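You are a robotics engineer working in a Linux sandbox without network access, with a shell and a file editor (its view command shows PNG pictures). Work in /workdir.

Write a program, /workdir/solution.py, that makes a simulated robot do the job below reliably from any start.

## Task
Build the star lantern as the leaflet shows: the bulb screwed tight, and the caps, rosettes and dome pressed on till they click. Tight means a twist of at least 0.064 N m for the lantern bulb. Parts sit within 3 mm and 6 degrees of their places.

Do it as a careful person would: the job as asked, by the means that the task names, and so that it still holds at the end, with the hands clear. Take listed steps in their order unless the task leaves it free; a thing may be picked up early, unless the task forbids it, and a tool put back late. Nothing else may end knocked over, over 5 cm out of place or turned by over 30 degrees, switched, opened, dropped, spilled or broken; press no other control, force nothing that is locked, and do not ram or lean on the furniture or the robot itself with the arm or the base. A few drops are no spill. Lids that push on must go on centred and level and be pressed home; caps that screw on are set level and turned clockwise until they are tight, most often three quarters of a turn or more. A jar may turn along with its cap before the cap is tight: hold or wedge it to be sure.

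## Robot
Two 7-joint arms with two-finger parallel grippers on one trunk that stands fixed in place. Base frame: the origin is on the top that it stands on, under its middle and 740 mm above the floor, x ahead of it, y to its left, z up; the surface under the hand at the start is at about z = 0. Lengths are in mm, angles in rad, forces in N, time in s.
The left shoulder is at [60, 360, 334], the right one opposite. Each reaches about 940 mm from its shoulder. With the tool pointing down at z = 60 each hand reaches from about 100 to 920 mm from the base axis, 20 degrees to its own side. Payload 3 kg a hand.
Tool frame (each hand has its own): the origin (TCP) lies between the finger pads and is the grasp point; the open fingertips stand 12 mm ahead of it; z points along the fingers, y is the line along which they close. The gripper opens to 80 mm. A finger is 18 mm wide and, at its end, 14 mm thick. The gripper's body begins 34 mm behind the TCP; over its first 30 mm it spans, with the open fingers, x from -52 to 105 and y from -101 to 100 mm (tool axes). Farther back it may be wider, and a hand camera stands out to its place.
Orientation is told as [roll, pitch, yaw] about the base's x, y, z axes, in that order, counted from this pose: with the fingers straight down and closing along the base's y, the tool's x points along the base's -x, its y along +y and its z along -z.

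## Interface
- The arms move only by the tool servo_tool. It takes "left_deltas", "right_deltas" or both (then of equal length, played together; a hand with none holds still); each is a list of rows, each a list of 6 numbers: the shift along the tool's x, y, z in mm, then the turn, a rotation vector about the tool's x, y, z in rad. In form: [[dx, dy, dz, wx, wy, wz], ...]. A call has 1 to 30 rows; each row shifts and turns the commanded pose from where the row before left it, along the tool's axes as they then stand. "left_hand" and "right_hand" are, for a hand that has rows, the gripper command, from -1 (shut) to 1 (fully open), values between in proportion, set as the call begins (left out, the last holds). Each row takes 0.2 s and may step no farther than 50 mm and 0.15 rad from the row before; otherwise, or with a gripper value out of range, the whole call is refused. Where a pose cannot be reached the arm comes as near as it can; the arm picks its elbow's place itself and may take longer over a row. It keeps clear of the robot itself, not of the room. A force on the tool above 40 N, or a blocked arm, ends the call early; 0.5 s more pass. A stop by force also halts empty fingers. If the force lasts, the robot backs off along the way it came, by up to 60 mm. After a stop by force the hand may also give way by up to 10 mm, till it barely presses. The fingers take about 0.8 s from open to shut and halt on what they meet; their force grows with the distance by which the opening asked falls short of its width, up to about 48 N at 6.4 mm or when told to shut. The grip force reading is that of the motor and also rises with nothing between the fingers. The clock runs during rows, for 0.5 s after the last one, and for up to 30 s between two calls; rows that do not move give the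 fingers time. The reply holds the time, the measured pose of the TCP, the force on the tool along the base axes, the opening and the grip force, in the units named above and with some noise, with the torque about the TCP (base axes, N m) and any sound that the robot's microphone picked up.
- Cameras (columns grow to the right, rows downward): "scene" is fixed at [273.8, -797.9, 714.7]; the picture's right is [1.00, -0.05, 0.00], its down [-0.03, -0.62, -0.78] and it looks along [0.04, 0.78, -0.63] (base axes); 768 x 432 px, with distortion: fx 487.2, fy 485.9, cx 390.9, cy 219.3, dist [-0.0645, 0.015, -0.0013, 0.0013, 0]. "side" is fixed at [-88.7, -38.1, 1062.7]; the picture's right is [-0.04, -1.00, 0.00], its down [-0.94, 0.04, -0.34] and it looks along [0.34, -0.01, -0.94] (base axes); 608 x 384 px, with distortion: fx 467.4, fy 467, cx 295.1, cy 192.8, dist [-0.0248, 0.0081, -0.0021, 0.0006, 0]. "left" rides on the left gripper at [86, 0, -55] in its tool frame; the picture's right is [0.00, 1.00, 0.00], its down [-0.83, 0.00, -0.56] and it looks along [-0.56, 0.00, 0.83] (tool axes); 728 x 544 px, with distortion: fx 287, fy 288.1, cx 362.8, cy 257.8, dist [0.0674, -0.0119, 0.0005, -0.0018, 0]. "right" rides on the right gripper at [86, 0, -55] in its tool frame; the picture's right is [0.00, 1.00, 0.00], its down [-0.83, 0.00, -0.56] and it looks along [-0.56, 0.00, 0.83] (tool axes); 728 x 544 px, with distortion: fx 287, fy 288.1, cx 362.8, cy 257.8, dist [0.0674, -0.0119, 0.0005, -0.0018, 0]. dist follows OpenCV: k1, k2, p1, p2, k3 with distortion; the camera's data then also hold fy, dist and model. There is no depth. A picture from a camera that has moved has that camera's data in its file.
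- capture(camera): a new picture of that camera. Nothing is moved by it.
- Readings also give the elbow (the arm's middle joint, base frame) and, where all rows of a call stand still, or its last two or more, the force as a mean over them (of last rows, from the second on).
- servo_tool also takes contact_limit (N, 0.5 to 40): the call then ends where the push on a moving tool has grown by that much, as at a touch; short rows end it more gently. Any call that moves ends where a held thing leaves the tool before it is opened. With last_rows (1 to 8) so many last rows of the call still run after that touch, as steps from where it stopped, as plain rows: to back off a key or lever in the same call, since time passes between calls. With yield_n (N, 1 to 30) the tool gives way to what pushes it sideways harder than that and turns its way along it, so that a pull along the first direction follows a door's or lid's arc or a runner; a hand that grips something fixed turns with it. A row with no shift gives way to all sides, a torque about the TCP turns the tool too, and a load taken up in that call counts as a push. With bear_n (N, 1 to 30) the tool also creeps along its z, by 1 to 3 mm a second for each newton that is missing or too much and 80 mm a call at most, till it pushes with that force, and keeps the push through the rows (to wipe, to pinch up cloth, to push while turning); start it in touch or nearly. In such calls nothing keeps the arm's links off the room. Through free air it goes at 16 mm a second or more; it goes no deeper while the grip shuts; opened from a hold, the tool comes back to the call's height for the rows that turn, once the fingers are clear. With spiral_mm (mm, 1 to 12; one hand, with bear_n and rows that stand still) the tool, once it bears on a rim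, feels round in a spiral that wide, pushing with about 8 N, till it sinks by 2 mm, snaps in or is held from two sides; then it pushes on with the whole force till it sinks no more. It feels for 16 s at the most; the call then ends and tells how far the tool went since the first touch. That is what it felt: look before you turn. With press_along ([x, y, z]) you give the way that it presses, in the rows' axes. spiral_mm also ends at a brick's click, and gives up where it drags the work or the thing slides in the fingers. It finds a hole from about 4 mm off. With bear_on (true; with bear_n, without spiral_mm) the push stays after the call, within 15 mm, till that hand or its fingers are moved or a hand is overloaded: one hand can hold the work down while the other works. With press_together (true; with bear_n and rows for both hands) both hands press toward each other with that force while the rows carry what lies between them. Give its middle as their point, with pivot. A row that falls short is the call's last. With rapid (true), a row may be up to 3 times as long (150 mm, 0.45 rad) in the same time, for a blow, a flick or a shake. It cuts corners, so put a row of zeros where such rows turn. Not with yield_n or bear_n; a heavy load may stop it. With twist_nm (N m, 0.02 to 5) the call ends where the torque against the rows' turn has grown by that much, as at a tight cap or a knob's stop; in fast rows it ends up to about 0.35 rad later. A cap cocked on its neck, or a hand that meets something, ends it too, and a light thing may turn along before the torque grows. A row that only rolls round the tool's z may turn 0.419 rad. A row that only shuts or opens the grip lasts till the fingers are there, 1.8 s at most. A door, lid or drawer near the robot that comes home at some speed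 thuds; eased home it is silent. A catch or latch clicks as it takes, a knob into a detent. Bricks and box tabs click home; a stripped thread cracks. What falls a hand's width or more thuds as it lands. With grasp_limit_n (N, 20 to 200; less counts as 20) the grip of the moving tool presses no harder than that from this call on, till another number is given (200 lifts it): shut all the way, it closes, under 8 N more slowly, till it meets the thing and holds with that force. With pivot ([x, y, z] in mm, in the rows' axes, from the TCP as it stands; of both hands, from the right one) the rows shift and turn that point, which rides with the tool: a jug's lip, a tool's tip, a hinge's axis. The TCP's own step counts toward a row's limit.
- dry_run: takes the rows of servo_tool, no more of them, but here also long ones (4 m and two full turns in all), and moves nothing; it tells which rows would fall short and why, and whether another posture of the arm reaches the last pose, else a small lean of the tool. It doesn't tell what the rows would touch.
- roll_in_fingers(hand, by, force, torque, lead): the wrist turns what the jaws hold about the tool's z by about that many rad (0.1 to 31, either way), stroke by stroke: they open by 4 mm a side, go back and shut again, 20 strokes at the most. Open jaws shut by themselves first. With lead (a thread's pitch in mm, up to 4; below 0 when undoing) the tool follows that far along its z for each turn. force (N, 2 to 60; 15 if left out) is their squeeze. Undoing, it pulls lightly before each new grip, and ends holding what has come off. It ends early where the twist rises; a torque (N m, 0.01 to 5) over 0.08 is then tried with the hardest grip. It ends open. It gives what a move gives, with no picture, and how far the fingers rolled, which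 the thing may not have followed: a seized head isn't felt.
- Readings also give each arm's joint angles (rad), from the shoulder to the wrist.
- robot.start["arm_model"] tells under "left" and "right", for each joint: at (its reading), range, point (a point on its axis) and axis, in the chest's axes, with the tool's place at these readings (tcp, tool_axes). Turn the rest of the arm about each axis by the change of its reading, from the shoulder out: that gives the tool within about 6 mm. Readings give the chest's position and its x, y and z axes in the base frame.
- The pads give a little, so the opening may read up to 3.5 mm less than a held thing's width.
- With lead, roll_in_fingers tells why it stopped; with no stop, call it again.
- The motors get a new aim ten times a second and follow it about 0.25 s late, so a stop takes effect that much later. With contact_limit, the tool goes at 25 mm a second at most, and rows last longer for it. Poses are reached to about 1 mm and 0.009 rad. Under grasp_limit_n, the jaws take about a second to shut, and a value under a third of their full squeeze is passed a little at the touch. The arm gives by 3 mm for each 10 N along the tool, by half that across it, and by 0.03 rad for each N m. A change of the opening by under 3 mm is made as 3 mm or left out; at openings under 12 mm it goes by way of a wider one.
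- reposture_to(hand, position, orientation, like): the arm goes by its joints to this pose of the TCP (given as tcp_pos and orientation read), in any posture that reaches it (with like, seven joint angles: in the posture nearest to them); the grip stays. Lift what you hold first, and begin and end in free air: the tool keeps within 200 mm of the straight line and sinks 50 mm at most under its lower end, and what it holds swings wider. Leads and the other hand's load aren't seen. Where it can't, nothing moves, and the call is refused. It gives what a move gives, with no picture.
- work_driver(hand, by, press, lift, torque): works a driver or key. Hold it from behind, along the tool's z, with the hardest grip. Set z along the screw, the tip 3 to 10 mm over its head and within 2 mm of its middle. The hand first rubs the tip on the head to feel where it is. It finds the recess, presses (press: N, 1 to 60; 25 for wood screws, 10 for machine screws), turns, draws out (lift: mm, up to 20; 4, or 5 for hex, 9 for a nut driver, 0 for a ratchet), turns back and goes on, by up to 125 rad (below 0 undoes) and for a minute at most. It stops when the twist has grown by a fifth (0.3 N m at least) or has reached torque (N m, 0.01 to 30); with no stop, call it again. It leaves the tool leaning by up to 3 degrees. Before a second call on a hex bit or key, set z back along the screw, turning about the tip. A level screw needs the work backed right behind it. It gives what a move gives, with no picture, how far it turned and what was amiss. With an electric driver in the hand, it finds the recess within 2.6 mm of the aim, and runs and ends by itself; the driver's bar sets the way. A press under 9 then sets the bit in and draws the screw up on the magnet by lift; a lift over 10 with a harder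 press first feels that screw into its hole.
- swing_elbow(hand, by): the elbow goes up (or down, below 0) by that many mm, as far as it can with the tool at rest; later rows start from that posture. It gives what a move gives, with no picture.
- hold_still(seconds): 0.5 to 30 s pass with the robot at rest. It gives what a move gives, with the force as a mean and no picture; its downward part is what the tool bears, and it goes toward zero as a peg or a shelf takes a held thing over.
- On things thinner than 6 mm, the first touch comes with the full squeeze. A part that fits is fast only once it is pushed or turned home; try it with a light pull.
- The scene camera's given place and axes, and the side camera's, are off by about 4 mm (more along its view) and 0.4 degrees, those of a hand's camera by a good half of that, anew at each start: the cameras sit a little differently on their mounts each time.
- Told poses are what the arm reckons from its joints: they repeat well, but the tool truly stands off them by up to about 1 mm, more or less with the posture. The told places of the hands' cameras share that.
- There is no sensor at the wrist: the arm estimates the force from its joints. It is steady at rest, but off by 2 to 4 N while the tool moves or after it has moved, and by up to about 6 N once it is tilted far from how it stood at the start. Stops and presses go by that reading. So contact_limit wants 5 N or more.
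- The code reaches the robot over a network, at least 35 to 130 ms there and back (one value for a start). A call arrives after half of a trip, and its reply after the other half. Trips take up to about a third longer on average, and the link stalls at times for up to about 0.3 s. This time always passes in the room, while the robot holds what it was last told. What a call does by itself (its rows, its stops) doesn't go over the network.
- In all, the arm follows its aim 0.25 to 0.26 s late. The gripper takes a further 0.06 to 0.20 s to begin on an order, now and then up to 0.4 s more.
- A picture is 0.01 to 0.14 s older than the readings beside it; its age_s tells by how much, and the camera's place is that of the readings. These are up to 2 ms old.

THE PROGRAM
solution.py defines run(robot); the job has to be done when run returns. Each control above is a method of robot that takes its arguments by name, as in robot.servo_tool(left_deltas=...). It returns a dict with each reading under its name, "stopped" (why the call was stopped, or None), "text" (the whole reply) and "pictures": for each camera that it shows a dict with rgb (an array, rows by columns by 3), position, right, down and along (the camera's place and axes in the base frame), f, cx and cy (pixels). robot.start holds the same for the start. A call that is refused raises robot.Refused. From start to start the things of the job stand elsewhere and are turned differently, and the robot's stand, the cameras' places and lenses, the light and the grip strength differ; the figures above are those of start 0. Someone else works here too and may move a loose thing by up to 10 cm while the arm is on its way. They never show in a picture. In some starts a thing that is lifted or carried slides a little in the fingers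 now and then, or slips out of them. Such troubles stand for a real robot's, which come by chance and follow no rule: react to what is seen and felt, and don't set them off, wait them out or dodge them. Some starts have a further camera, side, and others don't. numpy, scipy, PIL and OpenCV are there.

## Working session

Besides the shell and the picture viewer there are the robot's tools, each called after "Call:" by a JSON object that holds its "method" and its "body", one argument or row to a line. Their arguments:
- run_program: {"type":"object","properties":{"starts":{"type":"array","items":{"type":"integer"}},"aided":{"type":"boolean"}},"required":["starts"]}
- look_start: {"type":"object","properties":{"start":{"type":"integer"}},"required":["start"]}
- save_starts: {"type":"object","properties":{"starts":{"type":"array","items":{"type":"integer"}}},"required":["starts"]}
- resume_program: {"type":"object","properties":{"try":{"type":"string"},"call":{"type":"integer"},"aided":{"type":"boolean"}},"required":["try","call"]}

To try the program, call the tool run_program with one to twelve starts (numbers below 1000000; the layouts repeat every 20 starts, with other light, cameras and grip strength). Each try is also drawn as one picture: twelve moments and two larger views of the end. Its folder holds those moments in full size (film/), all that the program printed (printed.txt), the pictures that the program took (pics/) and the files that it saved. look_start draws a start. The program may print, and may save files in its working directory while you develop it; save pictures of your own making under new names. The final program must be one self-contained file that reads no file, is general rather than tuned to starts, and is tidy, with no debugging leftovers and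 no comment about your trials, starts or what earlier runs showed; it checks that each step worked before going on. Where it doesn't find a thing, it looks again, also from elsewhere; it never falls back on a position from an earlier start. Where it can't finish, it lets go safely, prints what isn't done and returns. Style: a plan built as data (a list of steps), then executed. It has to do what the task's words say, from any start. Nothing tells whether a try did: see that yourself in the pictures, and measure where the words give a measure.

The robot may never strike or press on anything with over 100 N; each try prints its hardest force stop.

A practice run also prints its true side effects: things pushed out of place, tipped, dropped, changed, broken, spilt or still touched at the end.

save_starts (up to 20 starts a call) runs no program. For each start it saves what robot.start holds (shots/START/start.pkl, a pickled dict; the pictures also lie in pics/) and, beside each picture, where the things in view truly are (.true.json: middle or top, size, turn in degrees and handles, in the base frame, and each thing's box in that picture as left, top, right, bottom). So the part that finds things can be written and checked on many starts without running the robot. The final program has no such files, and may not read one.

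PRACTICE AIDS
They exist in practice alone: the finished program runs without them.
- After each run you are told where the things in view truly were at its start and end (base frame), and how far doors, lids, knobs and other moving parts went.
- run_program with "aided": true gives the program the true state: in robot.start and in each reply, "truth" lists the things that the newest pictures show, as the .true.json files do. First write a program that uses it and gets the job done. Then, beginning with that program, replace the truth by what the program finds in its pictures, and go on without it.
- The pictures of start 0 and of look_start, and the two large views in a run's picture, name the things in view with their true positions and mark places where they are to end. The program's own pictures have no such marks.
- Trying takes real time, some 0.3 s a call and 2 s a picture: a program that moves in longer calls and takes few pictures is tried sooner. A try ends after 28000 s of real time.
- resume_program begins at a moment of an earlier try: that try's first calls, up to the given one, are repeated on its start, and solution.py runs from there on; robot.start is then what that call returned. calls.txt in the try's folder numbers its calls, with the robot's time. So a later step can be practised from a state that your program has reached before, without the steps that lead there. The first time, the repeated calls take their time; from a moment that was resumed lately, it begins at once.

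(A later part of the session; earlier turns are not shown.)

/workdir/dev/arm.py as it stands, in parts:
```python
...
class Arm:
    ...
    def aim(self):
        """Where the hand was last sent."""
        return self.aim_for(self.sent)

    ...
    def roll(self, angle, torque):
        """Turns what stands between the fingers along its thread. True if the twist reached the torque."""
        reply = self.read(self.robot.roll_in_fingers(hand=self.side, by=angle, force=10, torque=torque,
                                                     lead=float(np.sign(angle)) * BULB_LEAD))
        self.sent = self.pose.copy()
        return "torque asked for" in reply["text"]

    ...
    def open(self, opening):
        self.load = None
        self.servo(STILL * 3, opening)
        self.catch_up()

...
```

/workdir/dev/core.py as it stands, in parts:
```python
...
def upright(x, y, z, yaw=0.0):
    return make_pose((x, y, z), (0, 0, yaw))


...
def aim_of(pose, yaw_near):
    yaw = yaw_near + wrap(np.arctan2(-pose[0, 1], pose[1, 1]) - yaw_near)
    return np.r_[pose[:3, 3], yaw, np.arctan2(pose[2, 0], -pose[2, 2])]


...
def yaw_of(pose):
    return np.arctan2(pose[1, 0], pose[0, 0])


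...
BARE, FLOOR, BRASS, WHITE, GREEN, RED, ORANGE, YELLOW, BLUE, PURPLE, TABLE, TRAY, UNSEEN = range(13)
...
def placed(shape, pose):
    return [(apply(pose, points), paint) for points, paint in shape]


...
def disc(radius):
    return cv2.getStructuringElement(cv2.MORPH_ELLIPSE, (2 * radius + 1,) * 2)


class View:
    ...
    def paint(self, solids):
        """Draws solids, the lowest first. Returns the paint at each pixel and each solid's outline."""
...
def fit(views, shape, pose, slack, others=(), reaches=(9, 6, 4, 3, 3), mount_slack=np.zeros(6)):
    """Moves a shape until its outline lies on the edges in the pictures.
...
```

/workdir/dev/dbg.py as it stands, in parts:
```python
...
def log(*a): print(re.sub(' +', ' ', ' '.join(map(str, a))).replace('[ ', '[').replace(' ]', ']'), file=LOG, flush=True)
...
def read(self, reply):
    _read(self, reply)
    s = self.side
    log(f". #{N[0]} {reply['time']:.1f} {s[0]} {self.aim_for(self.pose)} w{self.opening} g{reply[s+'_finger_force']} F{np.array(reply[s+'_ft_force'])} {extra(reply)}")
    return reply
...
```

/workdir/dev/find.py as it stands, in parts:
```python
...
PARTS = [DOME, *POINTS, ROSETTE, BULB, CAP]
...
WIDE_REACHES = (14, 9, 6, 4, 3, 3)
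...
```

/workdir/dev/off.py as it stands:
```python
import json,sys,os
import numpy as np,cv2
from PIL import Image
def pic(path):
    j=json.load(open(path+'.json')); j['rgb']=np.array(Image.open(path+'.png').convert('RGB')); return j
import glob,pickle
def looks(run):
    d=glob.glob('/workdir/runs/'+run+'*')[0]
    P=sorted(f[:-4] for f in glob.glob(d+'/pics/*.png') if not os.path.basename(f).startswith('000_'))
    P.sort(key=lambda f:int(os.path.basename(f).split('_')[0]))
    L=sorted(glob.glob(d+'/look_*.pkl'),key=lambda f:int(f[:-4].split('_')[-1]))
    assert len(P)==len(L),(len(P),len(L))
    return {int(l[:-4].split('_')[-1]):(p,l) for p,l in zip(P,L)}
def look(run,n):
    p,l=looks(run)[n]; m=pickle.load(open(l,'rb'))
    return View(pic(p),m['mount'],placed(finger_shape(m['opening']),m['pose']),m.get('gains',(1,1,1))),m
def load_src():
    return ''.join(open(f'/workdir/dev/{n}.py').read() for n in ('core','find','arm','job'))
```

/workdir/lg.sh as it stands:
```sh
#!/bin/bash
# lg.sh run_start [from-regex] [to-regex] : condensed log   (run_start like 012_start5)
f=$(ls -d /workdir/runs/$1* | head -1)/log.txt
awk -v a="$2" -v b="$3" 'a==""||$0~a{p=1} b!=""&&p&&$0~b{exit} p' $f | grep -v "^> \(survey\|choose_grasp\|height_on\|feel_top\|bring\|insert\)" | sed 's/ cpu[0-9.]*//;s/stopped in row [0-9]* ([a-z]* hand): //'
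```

Call:
{"method": "run_program", "body": {
  "starts": [8,9,10,11,12,13,14,16]
}}

```text
start 8: the program ran to its end; ended at 870 s after 537 calls; force stops 2, the hardest at 40 N; side effects: none; picture: runs/018_start8/film.png
truly, at the start (base frame, mm): lantern frame middle [278.0, 141.0, 22.0], turned -97.0 degrees; red star point middle [383.0, 377.0, 14.0], turned -81.0 degrees; yellow star point middle [211.0, 490.0, 14.0], turned -99.0 degrees; blue star point middle [384.0, 482.0, 14.0], turned -86.0 degrees; orange star point middle [219.0, 380.0, 14.0], turned -77.0 degrees; purple star point middle [297.0, 488.0, 14.0], turned -96.0 degrees; brass cap middle [202.0, -89.0, 13.0], turned -83.0 degrees; brass cap middle [157.0, -129.0, 13.0], turned -83.0 degrees; brass cap middle [208.0, -163.0, 13.0], turned -83.0 degrees; brass cap middle [166.0, -209.0, 13.0], turned -83.0 degrees; brass cap middle [220.0, -238.0, 13.0], turned -83.0 degrees; green rosette middle [337.0, -76.0, 14.0], turned -83.0 degrees; green rosette middle [347.0, -145.0, 14.0], turned -66.0 degrees; green rosette middle [267.0, -86.0, 14.0], turned -49.0 degrees; green rosette middle [274.0, -156.0, 14.0], turned -32.0 degrees; green rosette middle [284.0, -225.0, 14.0], turned -15.0 degrees
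truly, at the end (base frame, mm): lantern frame middle [279.0, 142.0, 22.0], turned -97.0 degrees; red star point middle [344.0, 134.0, 24.0], turned -7.0 degrees; yellow star point middle [301.0, 209.0, 24.0], turned 65.0 degrees; blue star point middle [217.0, 192.0, 24.0], turned 139.0 degrees; orange star point middle [207.0, 106.0, 24.0], turned -151.0 degrees; purple star point middle [285.0, 72.0, 24.0], turned -78.0 degrees; brass cap middle [328.0, 136.0, 43.0], turned -68.0 degrees; brass cap middle [295.0, 195.0, 43.0], turned -36.0 degrees; brass cap middle [228.0, 182.0, 43.0], turned -64.0 degrees; brass cap middle [282.0, 86.0, 43.0], turned -72.0 degrees; brass cap middle [220.0, 114.0, 43.0], turned -74.0 degrees; green rosette middle [346.0, 185.0, 24.0], turned -25.0 degrees; green rosette middle [254.0, 227.0, 24.0], turned -97.0 degrees; green rosette middle [185.0, 153.0, 24.0], turned -24.0 degrees; green rosette middle [235.0, 64.0, 24.0], turned 83.0 degrees; green rosette middle [334.0, 84.0, 24.0], turned -25.0 degrees
cap 2: the cap isn't where it was
The lantern is built.

start 9: the program ran to its end; ended at 749 s after 493 calls; force stops 0; side effects: none; picture: runs/018_start9/film.png
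truly, at the start (base frame, mm): lantern frame middle [305.0, -17.0, 22.0], turned -82.0 degrees; red star point middle [414.0, 223.0, 14.0], turned -88.0 degrees; yellow star point middle [257.0, 356.0, 14.0], turned -106.0 degrees; blue star point middle [428.0, 327.0, 14.0], turned -93.0 degrees; orange star point middle [252.0, 246.0, 14.0], turned -84.0 degrees; purple star point middle [342.0, 344.0, 14.0], turned -103.0 degrees; brass cap middle [271.0, -231.0, 13.0], turned -92.0 degrees; brass cap middle [220.0, -264.0, 13.0], turned -92.0 degrees; brass cap middle [265.0, -306.0, 13.0], turned -92.0 degrees; brass cap middle [217.0, -344.0, 13.0], turned -92.0 degrees; brass cap middle [265.0, -381.0, 13.0], turned -92.0 degrees; green rosette middle [406.0, -240.0, 14.0], turned -92.0 degrees; green rosette middle [405.0, -310.0, 14.0], turned -75.0 degrees; green rosette middle [336.0, -239.0, 14.0], turned -58.0 degrees; green rosette middle [331.0, -309.0, 14.0], turned -41.0 degrees; green rosette middle [330.0, -379.0, 14.0], turned -24.0 degrees
truly, at the end (base frame, mm): lantern frame middle [304.0, -19.0, 22.0], turned -82.0 degrees; red star point middle [367.0, -11.0, 24.0], turned 9.0 degrees; yellow star point middle [308.0, 50.0, 24.0], turned 81.0 degrees; blue star point middle [231.0, 12.0, 24.0], turned 152.0 degrees; orange star point middle [244.0, -72.0, 24.0], turned -135.0 degrees; purple star point middle [327.0, -85.0, 24.0], turned -64.0 degrees; brass cap middle [353.0, -12.0, 43.0], turned -90.0 degrees; brass cap middle [254.0, -61.0, 43.0], turned -51.0 degrees; brass cap middle [306.0, 37.0, 43.0], turned -48.0 degrees; brass cap middle [322.0, -72.0, 43.0], turned -87.0 degrees; brass cap middle [244.0, 6.0, 43.0],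 turned -28.0 degrees; green rosette middle [357.0, 40.0, 24.0], turned -82.0 degrees; green rosette middle [258.0, 57.0, 24.0], turned -46.0 degrees; green rosette middle [211.0, -33.0, 24.0], turned -10.0 degrees; green rosette middle [282.0, -105.0, 24.0], turned -45.0 degrees; green rosette middle [372.0, -60.0, 24.0], turned -12.0 degrees
The lantern is built.

start 10: the program ran to its end; ended at 771 s after 494 calls; force stops 0; side effects: none; picture: runs/018_start10/film.png
truly, at the start (base frame, mm): lantern frame middle [321.0, -27.0, 22.0], turned -83.0 degrees; red star point middle [384.0, 205.0, 14.0], turned -98.0 degrees; yellow star point middle [252.0, 363.0, 14.0], turned -116.0 degrees; blue star point middle [415.0, 305.0, 14.0], turned -103.0 degrees; orange star point middle [228.0, 255.0, 14.0], turned -94.0 degrees; purple star point middle [334.0, 336.0, 14.0], turned -113.0 degrees; brass cap middle [272.0, -240.0, 13.0], turned -89.0 degrees; brass cap middle [223.0, -277.0, 13.0], turned -89.0 degrees; brass cap middle [271.0, -315.0, 13.0], turned -89.0 degrees; brass cap middle [225.0, -356.0, 13.0], turned -89.0 degrees; brass cap middle [276.0, -390.0, 13.0], turned -89.0 degrees; green rosette middle [407.0, -240.0, 14.0], turned -89.0 degrees; green rosette middle [411.0, -310.0, 14.0], turned -72.0 degrees; green rosette middle [337.0, -244.0, 14.0], turned -55.0 degrees; green rosette middle [337.0, -314.0, 14.0], turned -38.0 degrees; green rosette middle [340.0, -384.0, 14.0], turned -21.0 degrees
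truly, at the end (base frame, mm): lantern frame middle [318.0, -26.0, 22.0], turned -83.0 degrees; red star point middle [382.0, -18.0, 24.0], turned 7.0 degrees; yellow star point middle [324.0, 44.0, 24.0], turned 79.0 degrees; blue star point middle [246.0, 9.0, 24.0], turned 151.0 degrees; orange star point middle [256.0, -77.0, 24.0], turned -137.0 degrees; purple star point middle [340.0, -92.0, 24.0], turned -65.0 degrees; brass cap middle [367.0, -20.0, 43.0], turned -90.0 degrees; brass cap middle [267.0, -67.0, 43.0], turned -65.0 degrees; brass cap middle [259.0, 1.0, 43.0], turned -45.0 degrees; brass cap middle [334.0, -80.0, 43.0], turned -82.0 degrees; brass cap middle [321.0, 30.0, 43.0], turned -28.0 degrees; green rosette middle [373.0, 31.0, 24.0], turned -83.0 degrees; green rosette middle [274.0, 51.0, 24.0], turned -48.0 degrees; green rosette middle [224.0, -37.0, 24.0], turned -11.0 degrees; green rosette middle [385.0, -69.0, 24.0], turned 25.0 degrees; green rosette middle [293.0, -112.0, 24.0], turned 25.0 degrees
The lantern is built.

start 11: the program ran to its end; ended at 785 s after 528 calls; force stops 0; side effects: none; picture: runs/018_start11/film.png
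truly, at the start (base frame, mm): lantern frame middle [335.0, -20.0, 22.0], turned -90.0 degrees; red star point middle [391.0, 248.0, 14.0], turned -77.0 degrees; yellow star point middle [210.0, 348.0, 14.0], turned -95.0 degrees; blue star point middle [384.0, 352.0, 14.0], turned -82.0 degrees; orange star point middle [227.0, 239.0, 14.0], turned -73.0 degrees; purple star point middle [296.0, 352.0, 14.0], turned -92.0 degrees; brass cap middle [240.0, -254.0, 13.0], turned -80.0 degrees; brass cap middle [197.0, -297.0, 13.0], turned -80.0 degrees; brass cap middle [250.0, -328.0, 13.0], turned -80.0 degrees; brass cap middle [211.0, -376.0, 13.0], turned -80.0 degrees; brass cap middle [266.0, -401.0, 13.0], turned -80.0 degrees; green rosette middle [374.0, -233.0, 14.0], turned -80.0 degrees; green rosette middle [388.0, -302.0, 14.0], turned -63.0 degrees; green rosette middle [305.0, -247.0, 14.0], turned -46.0 degrees; green rosette middle [315.0, -316.0, 14.0], turned -29.0 degrees; green rosette middle [330.0, -385.0, 14.0], turned -12.0 degrees
truly, at the end (base frame, mm): lantern frame middle [336.0, -21.0, 22.0], turned -90.0 degrees; red star point middle [400.0, -20.0, 24.0], turned 0.0 degrees; yellow star point middle [350.0, 49.0, 24.0], turned 72.0 degrees; blue star point middle [269.0, 22.0, 24.0], turned 144.0 degrees; orange star point middle [269.0, -64.0, 24.0], turned -143.0 degrees; purple star point middle [351.0, -90.0, 24.0], turned -72.0 degrees; brass cap middle [345.0, 34.0, 43.0], turned -54.0 degrees; brass cap middle [346.0, -76.0, 43.0], turned -63.0 degrees; brass cap middle [280.0, 13.0, 43.0], turned -41.0 degrees; brass cap middle [281.0, -55.0, 43.0], turned -112.0 degrees; brass cap middle [385.0, -21.0, 43.0],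 turned -22.0 degrees; green rosette middle [397.0, 30.0, 24.0], turned -90.0 degrees; green rosette middle [301.0, 61.0, 24.0], turned -54.0 degrees; green rosette middle [301.0, -103.0, 24.0], turned -126.0 degrees; green rosette middle [397.0, -71.0, 24.0], turned 19.0 degrees; green rosette middle [241.0, -21.0, 24.0], turned 126.0 degrees
The lantern is built.

start 12: the program ran to its end; ended at 771 s after 498 calls; force stops 0; side effects: none; picture: runs/018_start12/film.png
truly, at the start (base frame, mm): lantern frame middle [326.0, -13.0, 22.0], turned -99.0 degrees; red star point middle [414.0, 252.0, 14.0], turned -78.0 degrees; yellow star point middle [236.0, 356.0, 14.0], turned -96.0 degrees; blue star point middle [409.0, 357.0, 14.0], turned -83.0 degrees; orange star point middle [250.0, 247.0, 14.0], turned -74.0 degrees; purple star point middle [321.0, 359.0, 14.0], turned -93.0 degrees; brass cap middle [275.0, -231.0, 13.0], turned -92.0 degrees; brass cap middle [225.0, -264.0, 13.0], turned -92.0 degrees; brass cap middle [270.0, -306.0, 13.0], turned -92.0 degrees; brass cap middle [222.0, -344.0, 13.0], turned -92.0 degrees; brass cap middle [271.0, -381.0, 13.0], turned -92.0 degrees; green rosette middle [410.0, -237.0, 14.0], turned -92.0 degrees; green rosette middle [410.0, -307.0, 14.0], turned -75.0 degrees; green rosette middle [340.0, -237.0, 14.0], turned -58.0 degrees; green rosette middle [336.0, -307.0, 14.0], turned -41.0 degrees; green rosette middle [336.0, -377.0, 14.0], turned -24.0 degrees
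truly, at the end (base frame, mm): lantern frame middle [323.0, -14.0, 22.0], turned -100.0 degrees; red star point middle [387.0, -25.0, 24.0], turned -10.0 degrees; yellow star point middle [349.0, 51.0, 24.0], turned 63.0 degrees; blue star point middle [264.0, 39.0, 24.0], turned 134.0 degrees; orange star point middle [250.0, -45.0, 24.0], turned -154.0 degrees; purple star point middle [325.0, -85.0, 24.0], turned -82.0 degrees; brass cap middle [372.0, -22.0, 43.0], turned -92.0 degrees; brass cap middle [263.0, -38.0, 43.0], turned -61.0 degrees; brass cap middle [342.0, 39.0, 43.0], turned -40.0 degrees; brass cap middle [323.0, -70.0, 43.0], turned -99.0 degrees; brass cap middle [275.0, 30.0, 43.0], turned -31.0 degrees; green rosette middle [392.0, 26.0, 24.0], turned -27.0 degrees; green rosette middle [303.0, 73.0, 24.0], turned -64.0 degrees; green rosette middle [230.0, 3.0, 24.0], turned -27.0 degrees; green rosette middle [275.0, -88.0, 24.0], turned -100.0 degrees; green rosette middle [375.0, -74.0, 24.0], turned -28.0 degrees
orange point: the orange point stands on top of its peg
The lantern is built.

start 13: the program ran to its end; ended at 798 s after 496 calls; force stops 0; side effects: none; picture: runs/018_start13/film.png
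truly, at the start (base frame, mm): lantern frame middle [305.0, -25.0, 22.0], turned -86.0 degrees; red star point middle [412.0, 245.0, 14.0], turned -78.0 degrees; yellow star point middle [234.0, 349.0, 14.0], turned -96.0 degrees; blue star point middle [408.0, 349.0, 14.0], turned -83.0 degrees; orange star point middle [248.0, 240.0, 14.0], turned -74.0 degrees; purple star point middle [320.0, 352.0, 14.0], turned -93.0 degrees; brass cap middle [263.0, -229.0, 13.0], turned -88.0 degrees; brass cap middle [214.0, -265.0, 13.0], turned -88.0 degrees; brass cap middle [262.0, -304.0, 13.0], turned -88.0 degrees; brass cap middle [216.0, -345.0, 13.0], turned -88.0 degrees; brass cap middle [267.0, -379.0, 13.0], turned -88.0 degrees; green rosette middle [398.0, -228.0, 14.0], turned -88.0 degrees; green rosette middle [402.0, -298.0, 14.0], turned -71.0 degrees; green rosette middle [328.0, -232.0, 14.0], turned -54.0 degrees; green rosette middle [328.0, -302.0, 14.0], turned -37.0 degrees; green rosette middle [332.0, -372.0, 14.0], turned -20.0 degrees
truly, at the end (base frame, mm): lantern frame middle [305.0, -27.0, 22.0], turned -86.0 degrees; red star point middle [369.0, -22.0, 24.0], turned 5.0 degrees; yellow star point middle [314.0, 42.0, 24.0], turned 77.0 degrees; blue star point middle [235.0, 10.0, 24.0], turned 149.0 degrees; orange star point middle [241.0, -75.0, 24.0], turned -139.0 degrees; purple star point middle [325.0, -95.0, 24.0], turned -67.0 degrees; brass cap middle [355.0, -23.0, 43.0], turned -73.0 degrees; brass cap middle [253.0, -65.0, 43.0], turned -52.0 degrees; brass cap middle [310.0, 29.0, 43.0], turned -46.0 degrees; brass cap middle [319.0, -81.0, 43.0], turned -92.0 degrees; brass cap middle [247.0, 3.0, 43.0], turned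 -30.0 degrees; green rosette middle [362.0, 28.0, 24.0], turned -85.0 degrees; green rosette middle [264.0, 52.0, 24.0], turned -50.0 degrees; green rosette middle [211.0, -34.0, 24.0], turned -13.0 degrees; green rosette middle [277.0, -111.0, 24.0], turned -54.0 degrees; green rosette middle [370.0, -72.0, 24.0], turned 94.0 degrees
The lantern is built.

start 14: the program ran to its end; ended at 753 s after 498 calls; force stops 0; side effects: none; picture: runs/018_start14/film.png
truly, at the start (base frame, mm): lantern frame middle [339.0, 54.0, 22.0], turned -90.0 degrees; red star point middle [398.0, 313.0, 14.0], turned -76.0 degrees; yellow star point middle [216.0, 410.0, 14.0], turned -94.0 degrees; blue star point middle [390.0, 417.0, 14.0], turned -81.0 degrees; orange star point middle [235.0, 301.0, 14.0], turned -72.0 degrees; purple star point middle [302.0, 416.0, 14.0], turned -91.0 degrees; brass cap middle [285.0, -135.0, 13.0], turned -90.0 degrees; brass cap middle [235.0, -170.0, 13.0], turned -90.0 degrees; brass cap middle [282.0, -210.0, 13.0], turned -90.0 degrees; brass cap middle [235.0, -250.0, 13.0], turned -90.0 degrees; brass cap middle [285.0, -285.0, 13.0], turned -90.0 degrees; green rosette middle [420.0, -138.0, 14.0], turned -90.0 degrees; green rosette middle [422.0, -208.0, 14.0], turned -73.0 degrees; green rosette middle [350.0, -140.0, 14.0], turned -56.0 degrees; green rosette middle [348.0, -210.0, 14.0], turned -39.0 degrees; green rosette middle [350.0, -280.0, 14.0], turned -22.0 degrees
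truly, at the end (base frame, mm): lantern frame middle [339.0, 53.0, 22.0], turned -90.0 degrees; red star point middle [403.0, 53.0, 24.0], turned 0.0 degrees; yellow star point middle [352.0, 121.0, 24.0], turned 73.0 degrees; blue star point middle [273.0, 95.0, 24.0], turned 144.0 degrees; orange star point middle [272.0, 9.0, 24.0], turned -143.0 degrees; brass cap middle [389.0, 53.0, 43.0], turned -87.0 degrees; brass cap middle [284.0, 87.0, 43.0], turned -79.0 degrees; brass cap middle [348.0, 108.0, 43.0], turned -65.0 degrees; brass cap middle [349.0, -2.0, 43.0], turned -74.0 degrees; brass cap middle [284.0, 18.0, 43.0], turned -101.0 degrees; green rosette middle [400.0, 104.0, 24.0], turned -126.0 degrees; green rosette middle [304.0, 134.0, 24.0], turned -89.0 degrees; green rosette middle [245.0, 52.0, 24.0], turned -17.0 degrees; green rosette middle [305.0, -29.0, 24.0], turned -90.0 degrees; green rosette middle [401.0, 3.0, 24.0], turned 91.0 degrees; lantern bulb middle [331.0, 53.0, 34.0], turned -31.0 degrees
The lantern is built.

start 16: the program ran to its end; ended at 760 s after 495 calls; force stops 1, the hardest at 40 N; side effects: none; picture: runs/018_start16/film.png
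truly, at the start (base frame, mm): lantern frame middle [352.0, 8.0, 22.0], turned 92.0 degrees; red star point middle [389.0, 244.0, 14.0], turned -84.0 degrees; yellow star point middle [223.0, 366.0, 14.0], turned -102.0 degrees; blue star point middle [396.0, 348.0, 14.0], turned -89.0 degrees; orange star point middle [226.0, 256.0, 14.0], turned -80.0 degrees; purple star point middle [309.0, 360.0, 14.0], turned -99.0 degrees; brass cap middle [285.0, -185.0, 13.0], turned -90.0 degrees; brass cap middle [235.0, -220.0, 13.0], turned -90.0 degrees; brass cap middle [282.0, -260.0, 13.0], turned -90.0 degrees; brass cap middle [235.0, -300.0, 13.0], turned -90.0 degrees; brass cap middle [285.0, -335.0, 13.0], turned -90.0 degrees; green rosette middle [420.0, -188.0, 14.0], turned -90.0 degrees; green rosette middle [422.0, -258.0, 14.0], turned -73.0 degrees; green rosette middle [350.0, -190.0, 14.0], turned -56.0 degrees; green rosette middle [348.0, -260.0, 14.0], turned -39.0 degrees; green rosette middle [350.0, -330.0, 14.0], turned -22.0 degrees
truly, at the end (base frame, mm): lantern frame middle [353.0, 7.0, 22.0], turned 93.0 degrees; red star point middle [289.0, 5.0, 24.0], turned -177.0 degrees; yellow star point middle [343.0, -62.0, 24.0], turned -106.0 degrees; blue star point middle [423.0, -32.0, 24.0], turned -33.0 degrees; orange star point middle [418.0, 54.0, 24.0], turned 39.0 degrees; purple star point middle [336.0, 76.0, 24.0], turned 111.0 degrees; brass cap middle [303.0, 5.0, 43.0], turned -75.0 degrees; brass cap middle [406.0, 44.0, 43.0], turned -64.0 degrees; brass cap middle [346.0, -48.0, 43.0], turned -69.0 degrees; brass cap middle [341.0, 62.0, 43.0], turned -46.0 degrees; brass cap middle [410.0, -24.0, 43.0], turned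 -39.0 degrees; green rosette middle [294.0, -46.0, 24.0], turned -15.0 degrees; green rosette middle [392.0, -73.0, 24.0], turned -52.0 degrees; green rosette middle [447.0, 12.0, 24.0], turned -87.0 degrees; green rosette middle [384.0, 91.0, 24.0], turned -91.0 degrees; green rosette middle [289.0, 55.0, 24.0], turned -16.0 degrees
orange point: the dome left the fingers
The lantern is built.
```

```bash
cd /workdir
python3 - <<'E'
import cv2,numpy as np
t=[]
for s in (8,9,10,11,12,13,14,16):
    a=cv2.imread(f'/workdir/runs/018_start{s}/film.png')[600:1000,0:640]
    a=cv2.resize(a,None,fx=.75,fy=.75,interpolation=cv2.INTER_AREA); cv2.putText(a,str(s),(5,35),0,.8,(0,0,255),2); t.append(a)
t.append(t[0]*0)
cv2.imwrite('/workdir/tmp/v.png',np.vstack([np.hstack(t[k:k+3]) for k in (0,3,6)]))
E
./lg.sh 018_start16 | grep -B9 -A7 "left the fingers" | grep -v fit_frame | cut -c1-210 | head -24
```

```text
. #140 291.7 l [303.9 250.4 79.7 -0.52 0.21] w65.9 g0.0 F[0.1 -1.7 -0.6] 
~ #141 look_again [303.6 250.83 4.74 0. 0. 24.46] d[-0.13 0.3 -1.53 0. 0. 0.] n134 s0.54
. #142 292.8 l [303.9 250.4 79.7 -0.52 0.21] w65.9 g0.0 F[0.1 -1.7 -0.6] 
. #143 296.0 l [303.4 250.6 51. -0.52 0.21] w65.9 g0.1 F[-1.6 0.4 0.3] 
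. #144 298.6 l [303.3 250.6 51. -0.52 0.21] w55.4 g28.9 F[-1.7 0.4 0.3] 
REF 145
. #146 300.1 l [303.7 251. 79. -0.52 0.21] w55.4 g29.6 F[-0.5 1. -3.1] 
> set_down
. #148 302.0 l [432.1 297.5 95.4 -0.24 0.21] w20.7 g0.0 F[-0.9 -1.2 0.6] the held thing left the tool; the commanded pose is now the measured one
! SETBACK set_down the dome left the fingers
. #149 303.3 l [432.2 297.6 95.3 -0.24 0.21] w31.6 g0.1 F[-0.9 -1.5 0.6] 
. #150 305.3 l [432. 297.5 155.5 -0.24 0.21] w31.6 g0.1 F[-1.1 -1.3 -1.5] 
. #151 307.3 l [419.9 279.9 300.3 -0. 0.6] w80.0 g0.1 F[-0.5 1.6 -0.8] 
< survey True dom(366,266) yel(225,383) ora(224,269)
? dry left hand would fall short: row 11 (row 11: the arm would meet the robot's body; short by 16.0 mm and 0.0 rad; no clear posture reaches the 
< choose_grasp [223.65 268.75 27.39 -0.45 0.52]
```

View /workdir/tmp/v.png

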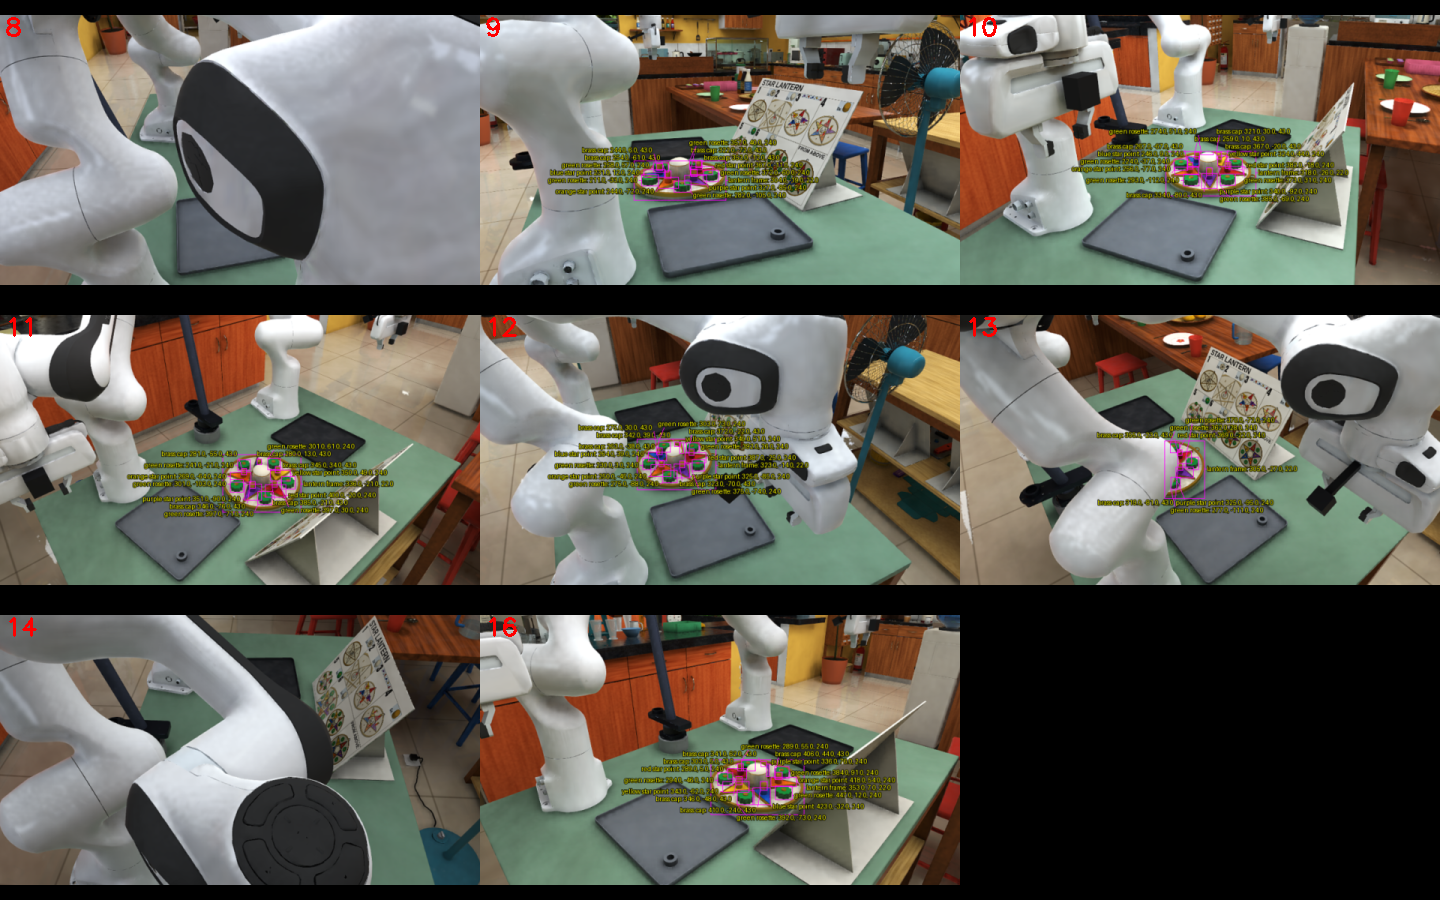

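```bash
cd /workdir && cat > tmp/pairs.py <<'E'
exec(open('/workdir/dev/off.py').read()); exec(load_src())
import re
np.set_printoptions(precision=1,suppress=True,linewidth=200)
BY={p.name:p for p in PARTS}
def pairs(run):
    out=[];ref=None
    for l in open(glob.glob('/workdir/runs/'+run+'*')[0]+'/log.txt'):
        if l.startswith('REF'): ref=int(l.split()[1])
        m=re.match(r'~ #(\d+) see_load',l)
        if m: out.append((ref,int(m[1])))
    return out
E
cat > tmp/t8.py <<'E'
exec(open('/workdir/tmp/pairs.py').read())
rows=[]
for run,idx in (('018_start16',(0,1,4,6,7,10,11,16)),('018_start12',(0,1,4,5,7,11,12,17))):
    P=pairs(run); a=[];b=[]
    for i in idx:
        for lst,n in zip((a,b),P[i]):
            v,m=look(run,n); lst.append(cv2.resize(v.rgb[230:430,273:453].clip(0,255).astype(np.uint8),None,fx=1,fy=1))
    rows+=[np.hstack(a),np.hstack(b)]
Image.fromarray(np.vstack(rows)).save('tmp/v.png')
E
python3 tmp/t8.py
```

```text
(no output)
```

View /workdir/tmp/v.png

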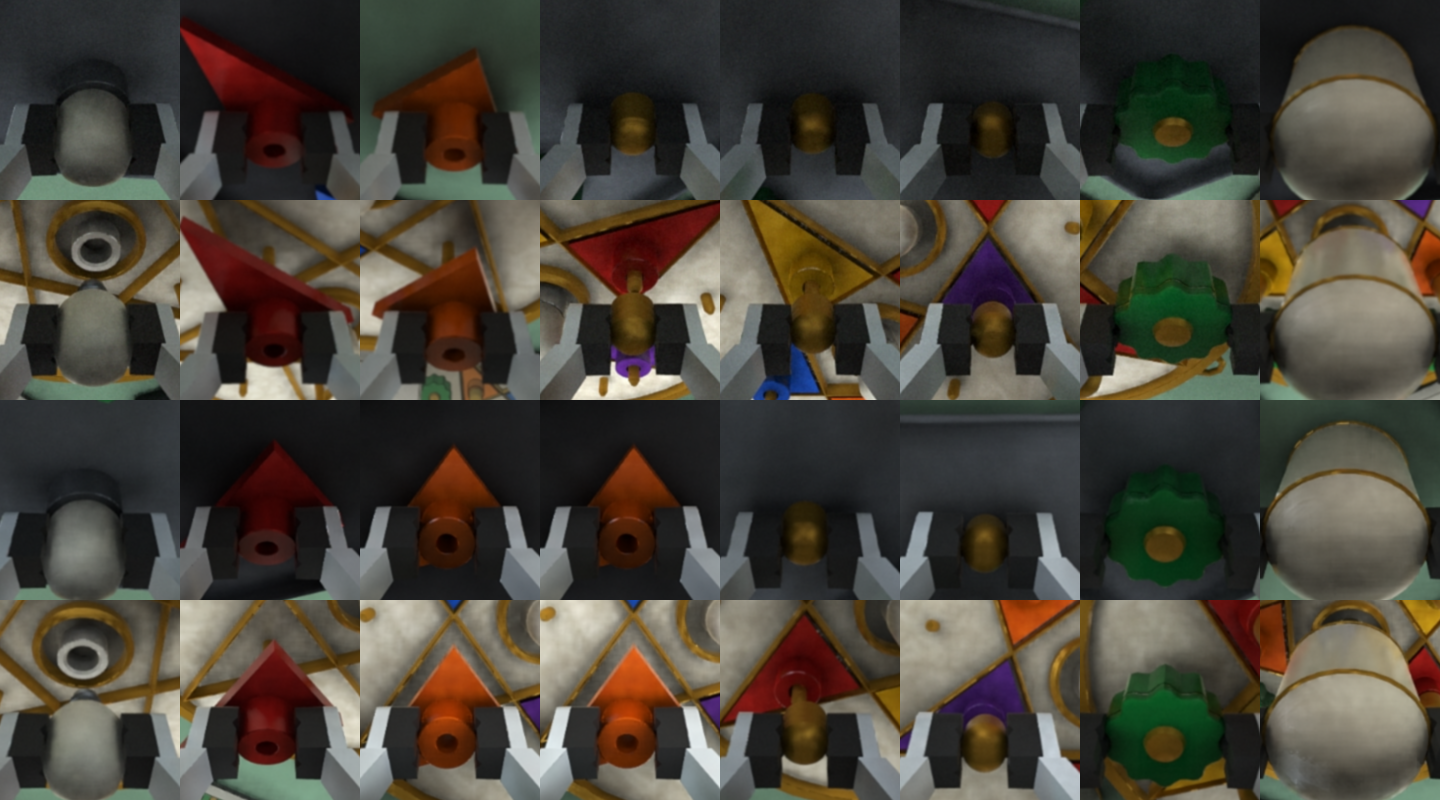

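```bash
cd /workdir && cat > tmp/t9.py <<'E'
exec(open('/workdir/tmp/pairs.py').read())
def feat(v):
    L=np.log(v.rgb[180:460,220:510]+12)
    gx,gy=(cv2.Sobel(L,cv2.CV_32F,*d) for d in ((1,0),(0,1)))
    z=(gx+1j*gy); z=(z*z).sum(2); return z/(np.abs(z)+.15)
for run in sys.argv[1:]:
    out=[]
    for a,b in pairs(run):
        va,_=look(run,a); vb,m=look(run,b); part=BY[m['load'][0]]
        c=vb.paint(placed(part.shape,m['pose']@m['load'][1]))[0]
        hid=cv2.dilate((c==UNSEEN).astype(np.uint8),disc(1))>0
        mask=((cv2.dilate(((c!=BARE)&(c!=UNSEEN)).astype(np.uint8),disc(4))>0)&~hid)[180:460,220:510]
        A,B=feat(va)*mask,feat(vb)
        S=np.array([(A*np.conj(np.roll(B,-d,0))).real.sum() for d in range(-20,21)])/ (np.abs(A)**2).sum()
        k=int(np.argmax(S[1:-1]))+1; d=k-20+.5*(S[k-1]-S[k+1])/(S[k-1]-2*S[k]+S[k+1])
        out.append(f"{part.name[:3]}{d:+.1f}"+(f"[{a},{b} {S[k]:.1f}]" if abs(d)>1.5 else ''))
    print(run,' '.join(out))
E
python3 tmp/t9.py 018_start{8,9,10,11,12,13,14,16} 012_start{2,5,6,7}
```

```text
018_start8 bul-0.2 red+0.4 blu-7.0[104,108 0.4] pur+0.3 ora-0.4 yel+0.2 cap+0.1 cap+0.3 cap+0.2 cap+0.0 cap-0.7 ros+0.0 ros-0.1 ros-0.0 ros-0.1 ros-0.0 dom+0.2
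018_start9 bul-0.1 red+0.4 blu+0.1 pur+0.3 ora+0.0 yel-7.9[205,210 0.5] cap-4.8[232,236 0.4] cap-0.1 cap-1.2 cap-0.7 cap-1.1 ros+0.0 ros-0.0 ros+0.1 ros+0.0 ros-5.8[449,453 0.6] dom+0.3
018_start10 bul-0.1 red+0.2 blu+0.1 pur-0.2 ora+0.2 yel+0.1 cap-0.1 cap+0.1 cap-5.2[293,297 0.5] cap-0.3 cap-0.6 ros+0.0 ros-0.0 ros+0.1 ros-0.1 ros-0.0 dom+0.2
018_start11 bul-0.3 red+0.3 blu-0.0 pur+0.2 ora+0.3 yel+0.2 cap-0.8 cap-1.1 cap-1.5[284,288 0.7] cap-0.8 cap+0.4 ros+0.1 ros-0.0 ros-0.1 ros-0.1 ros-0.1 dom+0.1
018_start12 bul-0.6 red+0.2 blu+0.2 pur+0.2 ora+0.2 ora+0.1 yel+0.3 cap+0.3 cap-1.0 cap-0.7 cap-0.1 cap-0.5 ros+0.0 ros-0.0 ros+0.2 ros+0.1 ros-0.1 dom+0.1
018_start13 bul-0.1 red+0.0 blu+0.1 pur+0.4 ora+0.5 yel-0.9 cap-0.3 cap-0.5 cap-1.2 cap+0.0 cap-1.0 ros-0.0 ros-0.0 ros+0.1 ros-0.1 ros-0.1 dom+0.3
018_start14 bul-0.3 red+0.1 blu+0.2 pur+0.1 ora+0.0 yel+0.3 cap+0.3 cap+0.1 cap+0.2 cap-0.5 cap-0.8 ros+0.0 ros+0.1 ros+0.0 ros+0.2 ros-0.0 dom+0.2
018_start16 bul-0.3 red-0.2 blu+0.5 pur-0.2 ora+0.5 yel-0.1 cap+0.2 cap-0.1 cap-1.4 cap-0.4 cap-0.3 ros+0.1 ros-0.1 ros-0.1 ros-11.3[434,438 0.3] ros-0.0 dom+0.2
012_start2 bul-0.6 red+0.5 blu-0.1 pur-0.1 ora+0.5 yel+0.0 cap-0.2 cap-0.6 cap-0.5 cap-0.6 cap-0.1 ros+0.1 ros+0.0 ros-0.0 ros+0.0 ros-0.1 dom+0.2
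012_start5 bul-0.1 red+0.2 blu+0.2 pur+0.5 ora-0.1 yel+0.3 cap-0.4 cap-2.8[268,273 0.3] cap-1.3 cap-0.4 cap-1.0 ros-0.0 ros-0.1 ros-6.5[430,434 0.5] ros+0.1 ros-0.0 dom+0.1
012_start6 bul-0.4 red+0.3 blu+0.0 pur+0.3 ora-0.1 yel+0.2 cap+0.1 cap-0.3 cap-0.7 cap-0.3 cap-1.0 ros+0.1 ros-0.1 ros-0.0 ros-0.1 ros-0.0
012_start7 bul+0.0 red+0.4 blu+0.3 pur+0.5 ora+0.3 yel+0.1 cap-0.5 cap+0.2 cap-1.1 cap-0.0 cap-0.1 ros+0.1 ros+0.1 ros+0.1 ros-0.1 ros-0.1 dom+0.1
```

```bash
cd /workdir && cat > tmp/t10.py <<'E'
exec(open('/workdir/tmp/pairs.py').read())
ims=[]
for run,a,b in (('018_start8',104,108),('018_start9',205,210),('018_start9',232,236),('018_start9',449,453),('018_start10',293,297),('018_start16',434,438),('012_start5',430,434)):
    va,_=look(run,a); vb,m=look(run,b); part=BY[m['load'][0]]
    A,B=(cv2.resize(v.rgb[250:420,283:443].clip(0,255).astype(np.uint8),None,fx=1.25,fy=1.25) for v in (va,vb))
    ims.append(np.vstack([A,B]))
    res=[]
    for v,mm in ((va,_),(vb,m)):
        pose=mm['pose']@m['load'][1]; aim=aim_of(mm['pose'],0); g=upright(*aim[:4])
        r=fit([v],placed(part.shape,inv(g)@pose),g,(3,.2,3,.002,.08,.08*(part.turns<20)),(),WIDE_REACHES)
        D=inv(g)@r.pose; res.append(np.r_[D[:3,3],np.degrees(Rotation.from_matrix(D[:3,:3]).as_rotvec())])
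    print(run,part.name,'lean',aim[4].round(2),res[0],res[1]-res[0],r.matched)
Image.fromarray(np.hstack(ims)).save('tmp/v.png')
E
python3 tmp/t10.py; ./lg.sh 018_start9 "#210" "carry_out" | grep -v "fit_frame\|see_load" | cut -c1-120;  ./lg.sh 018_start16 "#438" "carry_out" | grep -v "fit_frame\|see_load" | cut -c1-120; ./lg.sh 018_start12 | grep -B8 -A16 "stands on top" | grep -v "^T\|choose\|survey" | cut -c1-130
```

```text
018_start8 blue point lean 0.38 [-0.7  0.1 -1.1  0.  -1.9  0.4] [ 4.3 -0.2 -8.3 -0.   2.4 -1.9] 63
018_start9 yellow point lean 0.0 [ 0.3  0.2 -1.1  0.  -2.7  1. ] [ 0.7 -0.1 -3.3 -0.  -2.4  0.2] 66
018_start9 cap lean 0.21 [ 0.5  0.1 -0.2  0.  -0.4  0. ] [-1.4 -0.  -1.  -0.   0.8 -0. ] 7
018_start9 rosette lean 0.21 [ 0.6  0.1 -0.1  0.   0.6 -0.2] [-0.1  0.  -3.3  0.  -2.8 -1.9] 83
018_start10 cap lean 0.39 [ 0.5  0.1 -0.5  0.  -0.6 -0. ] [-1.  -0.1 -1.1 -0.  -0.4  0. ] 10
018_start16 rosette lean 0.0 [ 0.5 -0.  -0.3  0.   0.4 -0.3] [-0.8  0.2 -4.6  0.  -0.3 -3. ] 82
012_start5 rosette lean 0.0 [0.2 0.2 0.2 0.  0.6 0.3] [ 0.3  0.1 -3.2 -0.  -0.3  2. ] 85
. #211 387.2 l [305.7 36.2 70.1 -2.36 0.] w18.5 g32.7 F[-0.8 -1.1 -1.5] 
. #212 391.6 l [306. 35.7 37.6 -2.36 0.] w18.5 g33.5 F[0.1 0.7 -0.1] TOUCH
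> settle yellow point
< height_on_seat [-0.12 -0.65 2.78 0.08 -0.21 0.33]
. #214 397.6 l [306. 35.6 36.6 -2.37 0.] w18.5 g33.1 F[-0.4 1.1 9.5] 
< height_on_seat [-0.15 -0.75 1.59 0.08 -0.05 -0.3]
. #216 400.0 l [306. 35.7 36.5 -2.37 0.] w31.4 g0.0 F[0.4 -0.1 1.] 
. #217 401.2 l [306.2 35.9 52. -2.37 0.] w31.4 g0.0 F[-0.9 -0.2 -0.1] 
. #218 402.1 l [306. 36.1 56.8 -2.37 0.] w31.4 g0.0 F[0.2 -2.4 0.7] 
. #439 677.9 r [383.7 90.3 52. -0.28 0.] w38.2 g33.5 F[-0.1 0. 0.2] 
. #440 680.5 r [384.5 90.3 38.9 -0.28 0.01] w38.2 g34.2 F[-0.1 -0.7 -1.7] heard: snap | TOUCH
> click rosette 4
. #441 681.8 r [384.3 90.2 40. -0.28 0.01] w51.5 g0.1 F[-0.8 0.2 0.2] 
. #442 683.0 r [383.8 90.3 59.8 -0.28 0.01] w51.5 g0.1 F[-1.5 0.4 -0.8] 
< bring True
~ #170 fit_frame [314.7 -12.59 -0.67 -0.12 -0.08 -10.] d[-1.1 0.02 -0.67 -0.11 -0.09 -0.01] n1076 s0.87
~ #170 see_load [262.17 -41.11 62.55 -0.82 -0.69 -99.89] d[3.28 -0.08 -3.16 -0. -0.94 0.01] n29 s0.74
. #171 336.9 l [263. -38. 71.2 -1.74 0.39] w19.0 g30.8 F[-2. -1.3 0.6] 
. #172 339.3 l [262.4 -37.4 58. -1.74 0.38] w19.0 g30.5 F[-0.7 0.8 0.7] TOUCH
> settle orange point
~ #173 fit_frame [314.95 -12.55 -0.69 -0.14 -0.05 -10.01] d[0.24 0.09 -0.69 -0.13 -0.06 -0.01] n1037 s0.88
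< height_on_seat [0.11 -0.61 21.47 0.31 0.16 0.11]
! SETBACK settle the orange point stands on top of its peg
. #174 341.4 l [262.5 -38.1 118.1 -1.74 0.39] w19.0 g31.1 F[-2.7 -2.4 -0.6] 
. #175 345.4 l [419.8 279.7 300.6 -0. 0.6] w19.0 g31.1 F[-2.6 -0.2 1.2] 
~ #176 fit_frame [315.58 -12.62 -1.37 0.17 -0.05 -9.94] d[0.64 0.04 -1.37 0.17 -0.03 0.07] n599 s0.90
. #178 349.9 l [262.8 -39.1 71. -1.74 0.39] w19.0 g31.2 F[-2.5 -1.3 1.4] 
< bring True
~ #179 fit_frame [314.58 -12.58 -0.6 -0.1 -0.08 -10.02] d[-0.99 -0.13 -0.6 -0.09 -0.09 -0.08] n1103 s0.88
~ #179 see_load [262.13 -42.18 61.51 -0.94 -0.78 -99.21] d[3.46 -0.09 -4.26 -0.01 -1.08 0.64] n33 s0.85
. #180 351.1 l [263. -38.8 71.1 -1.74 0.38] w19.0 g30.6 F[-2.6 -2.2 0.9] 
. #181 355.5 l [262.7 -37.5 37.5 -1.74 0.38] w19.0 g30.8 F[-1.9 -1.7 1.8] TOUCH
> settle orange point
~ #182 fit_frame [314.72 -12.92 -0.75 -0.13 -0.05 -9.89] d[0.19 -0.31 -0.75 -0.12 -0.06 0.13] n893 s0.83
< height_on_seat [-0.51 -0.81 1.04 0.27 0.19 -0.18]
. #183 357.1 l [262.6 -37.5 37.4 -1.74 0.38] w31.2 g0.0 F[-2.2 -2.4 1.2] 
. #184 358.2 l [262.8 -37.2 57. -1.74 0.38] w31.2 g0.0 F[0.4 -2.7 -1.3] 
> carry_out yellow point
```

View /workdir/tmp/v.png

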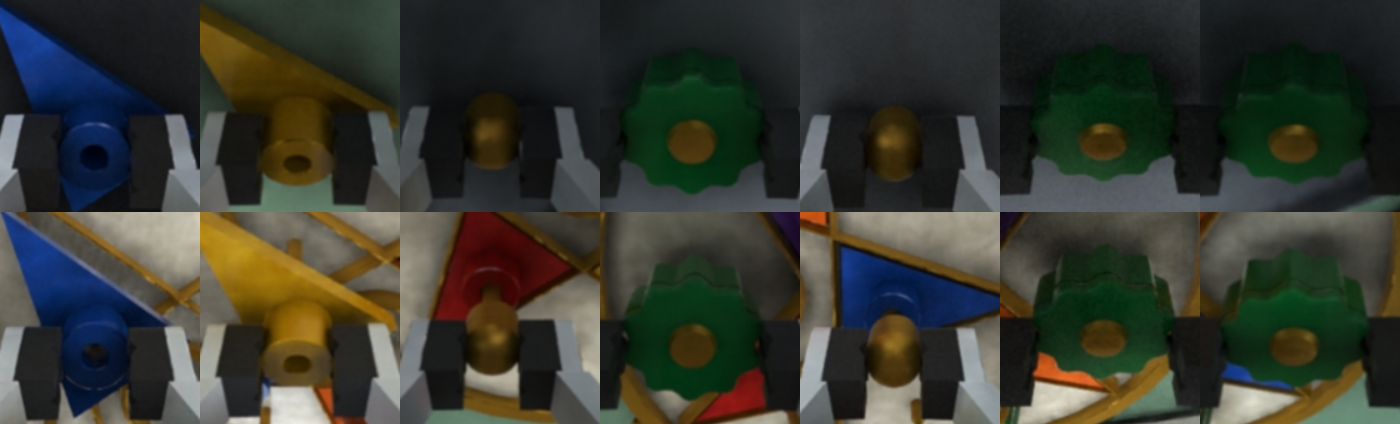

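```bash
cd /workdir
cat > tmp/t11.py <<'E'
exec(open('/workdir/tmp/pairs.py').read())
import collections
R=collections.defaultdict(list)
for run in [f'018_start{s}' for s in (8,9,10,12,16)]:
    for a,b in pairs(run):
        v,m=look(run,b); part=BY[m['load'][0]]
        pose=m['pose']@m['load'][1]; aim=aim_of(m['pose'],0); g=upright(*pose[:3,3],aim[3])
        r=fit([v],placed(part.shape,inv(g)@pose),g,(.3,.3,3,0,0,.03*(part.turns<20)),(),WIDE_REACHES)
        D=inv(g)@r.pose
        R[part.name.split()[-1]].append(f"{D[2,3]:+.1f}/{np.degrees(yaw_of(D)):+.0f}"+("L" if aim[4]>.1 else "")+(f"({r.matched},{r.share:.1f})" if r.share<.6 or abs(D[2,3])>1.5 else ""))
for k,v in R.items(): print(k,' '.join(v))
E
python3 tmp/t11.py
```

```text
bulb -0.4/+0 -0.3/-0 -0.3/+0 -0.3/+0 -0.3/-0
point +0.4/+0 -5.2/-2L(38,0.6) -0.3/-1 -2.5/-0L(40,0.9) -2.3/-0L(44,0.6) -1.0/+0 +1.6/-0(42,0.6) -0.4/-0 -1.0/-1L(22,0.5) -2.3/-1(46,0.6) -1.9/+0(37,0.8) -1.0/+0 -0.9/+0 -1.4/-0L(25,0.6) -0.5/+0 -1.1/-0 -0.1/+0(30,0.5) -1.3/+1L +0.7/-1L(20,0.5) -0.3/-1L(20,0.5) +2.1/-0(42,0.7) -1.4/-0(45,0.6) +0.9/-0 -2.6/-0L(65,0.9) +3.0/+1(33,0.6) -0.9/-3L
cap +0.2/-0 +0.0/+0(9,0.6) -0.1/-0L -0.1/-0L(8,0.5) -0.1/-0L -2.1/-0L(7,0.5) +0.3/+0L(7,0.5) -0.0/-0L -0.9/-0L(8,0.5) +0.3/+0L +0.4/-0L(6,0.4) +0.7/-0L -2.1/-0L(12,0.9) +0.3/-0L(9,0.5) +0.1/-0L -0.1/-0L(8,0.5) +1.4/+0L(3,0.2) -0.1/-0L +0.3/-0L(7,0.4) +0.1/-0L +0.7/-0(8,0.5) +0.3/-0L(7,0.4) +0.0/-0L -0.9/+0L(8,0.5) +0.3/+0L
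rosette -0.6/+0L -0.4/+0 -0.0/+0 -0.3/-0 -0.0/-0L +0.0/+0L +0.3/-0 +0.1/-1 +0.1/+0 -2.5/-2L(79,0.8) -0.4/+0L +0.1/-0 +0.5/+0 +0.2/+0 +0.1/-0 +0.6/+0L -0.5/-0 +0.5/+0 -0.1/-0 -0.2/-0 -0.3/+0 -0.2/-0 -0.2/-0 -5.0/-3(84,0.9) +0.2/-0
dome +0.6/-0L(54,0.4) +0.0/-0(45,0.3) -0.6/-0(47,0.3) +1.1/-0L(58,0.4) -0.9/-0L(56,0.4)
```

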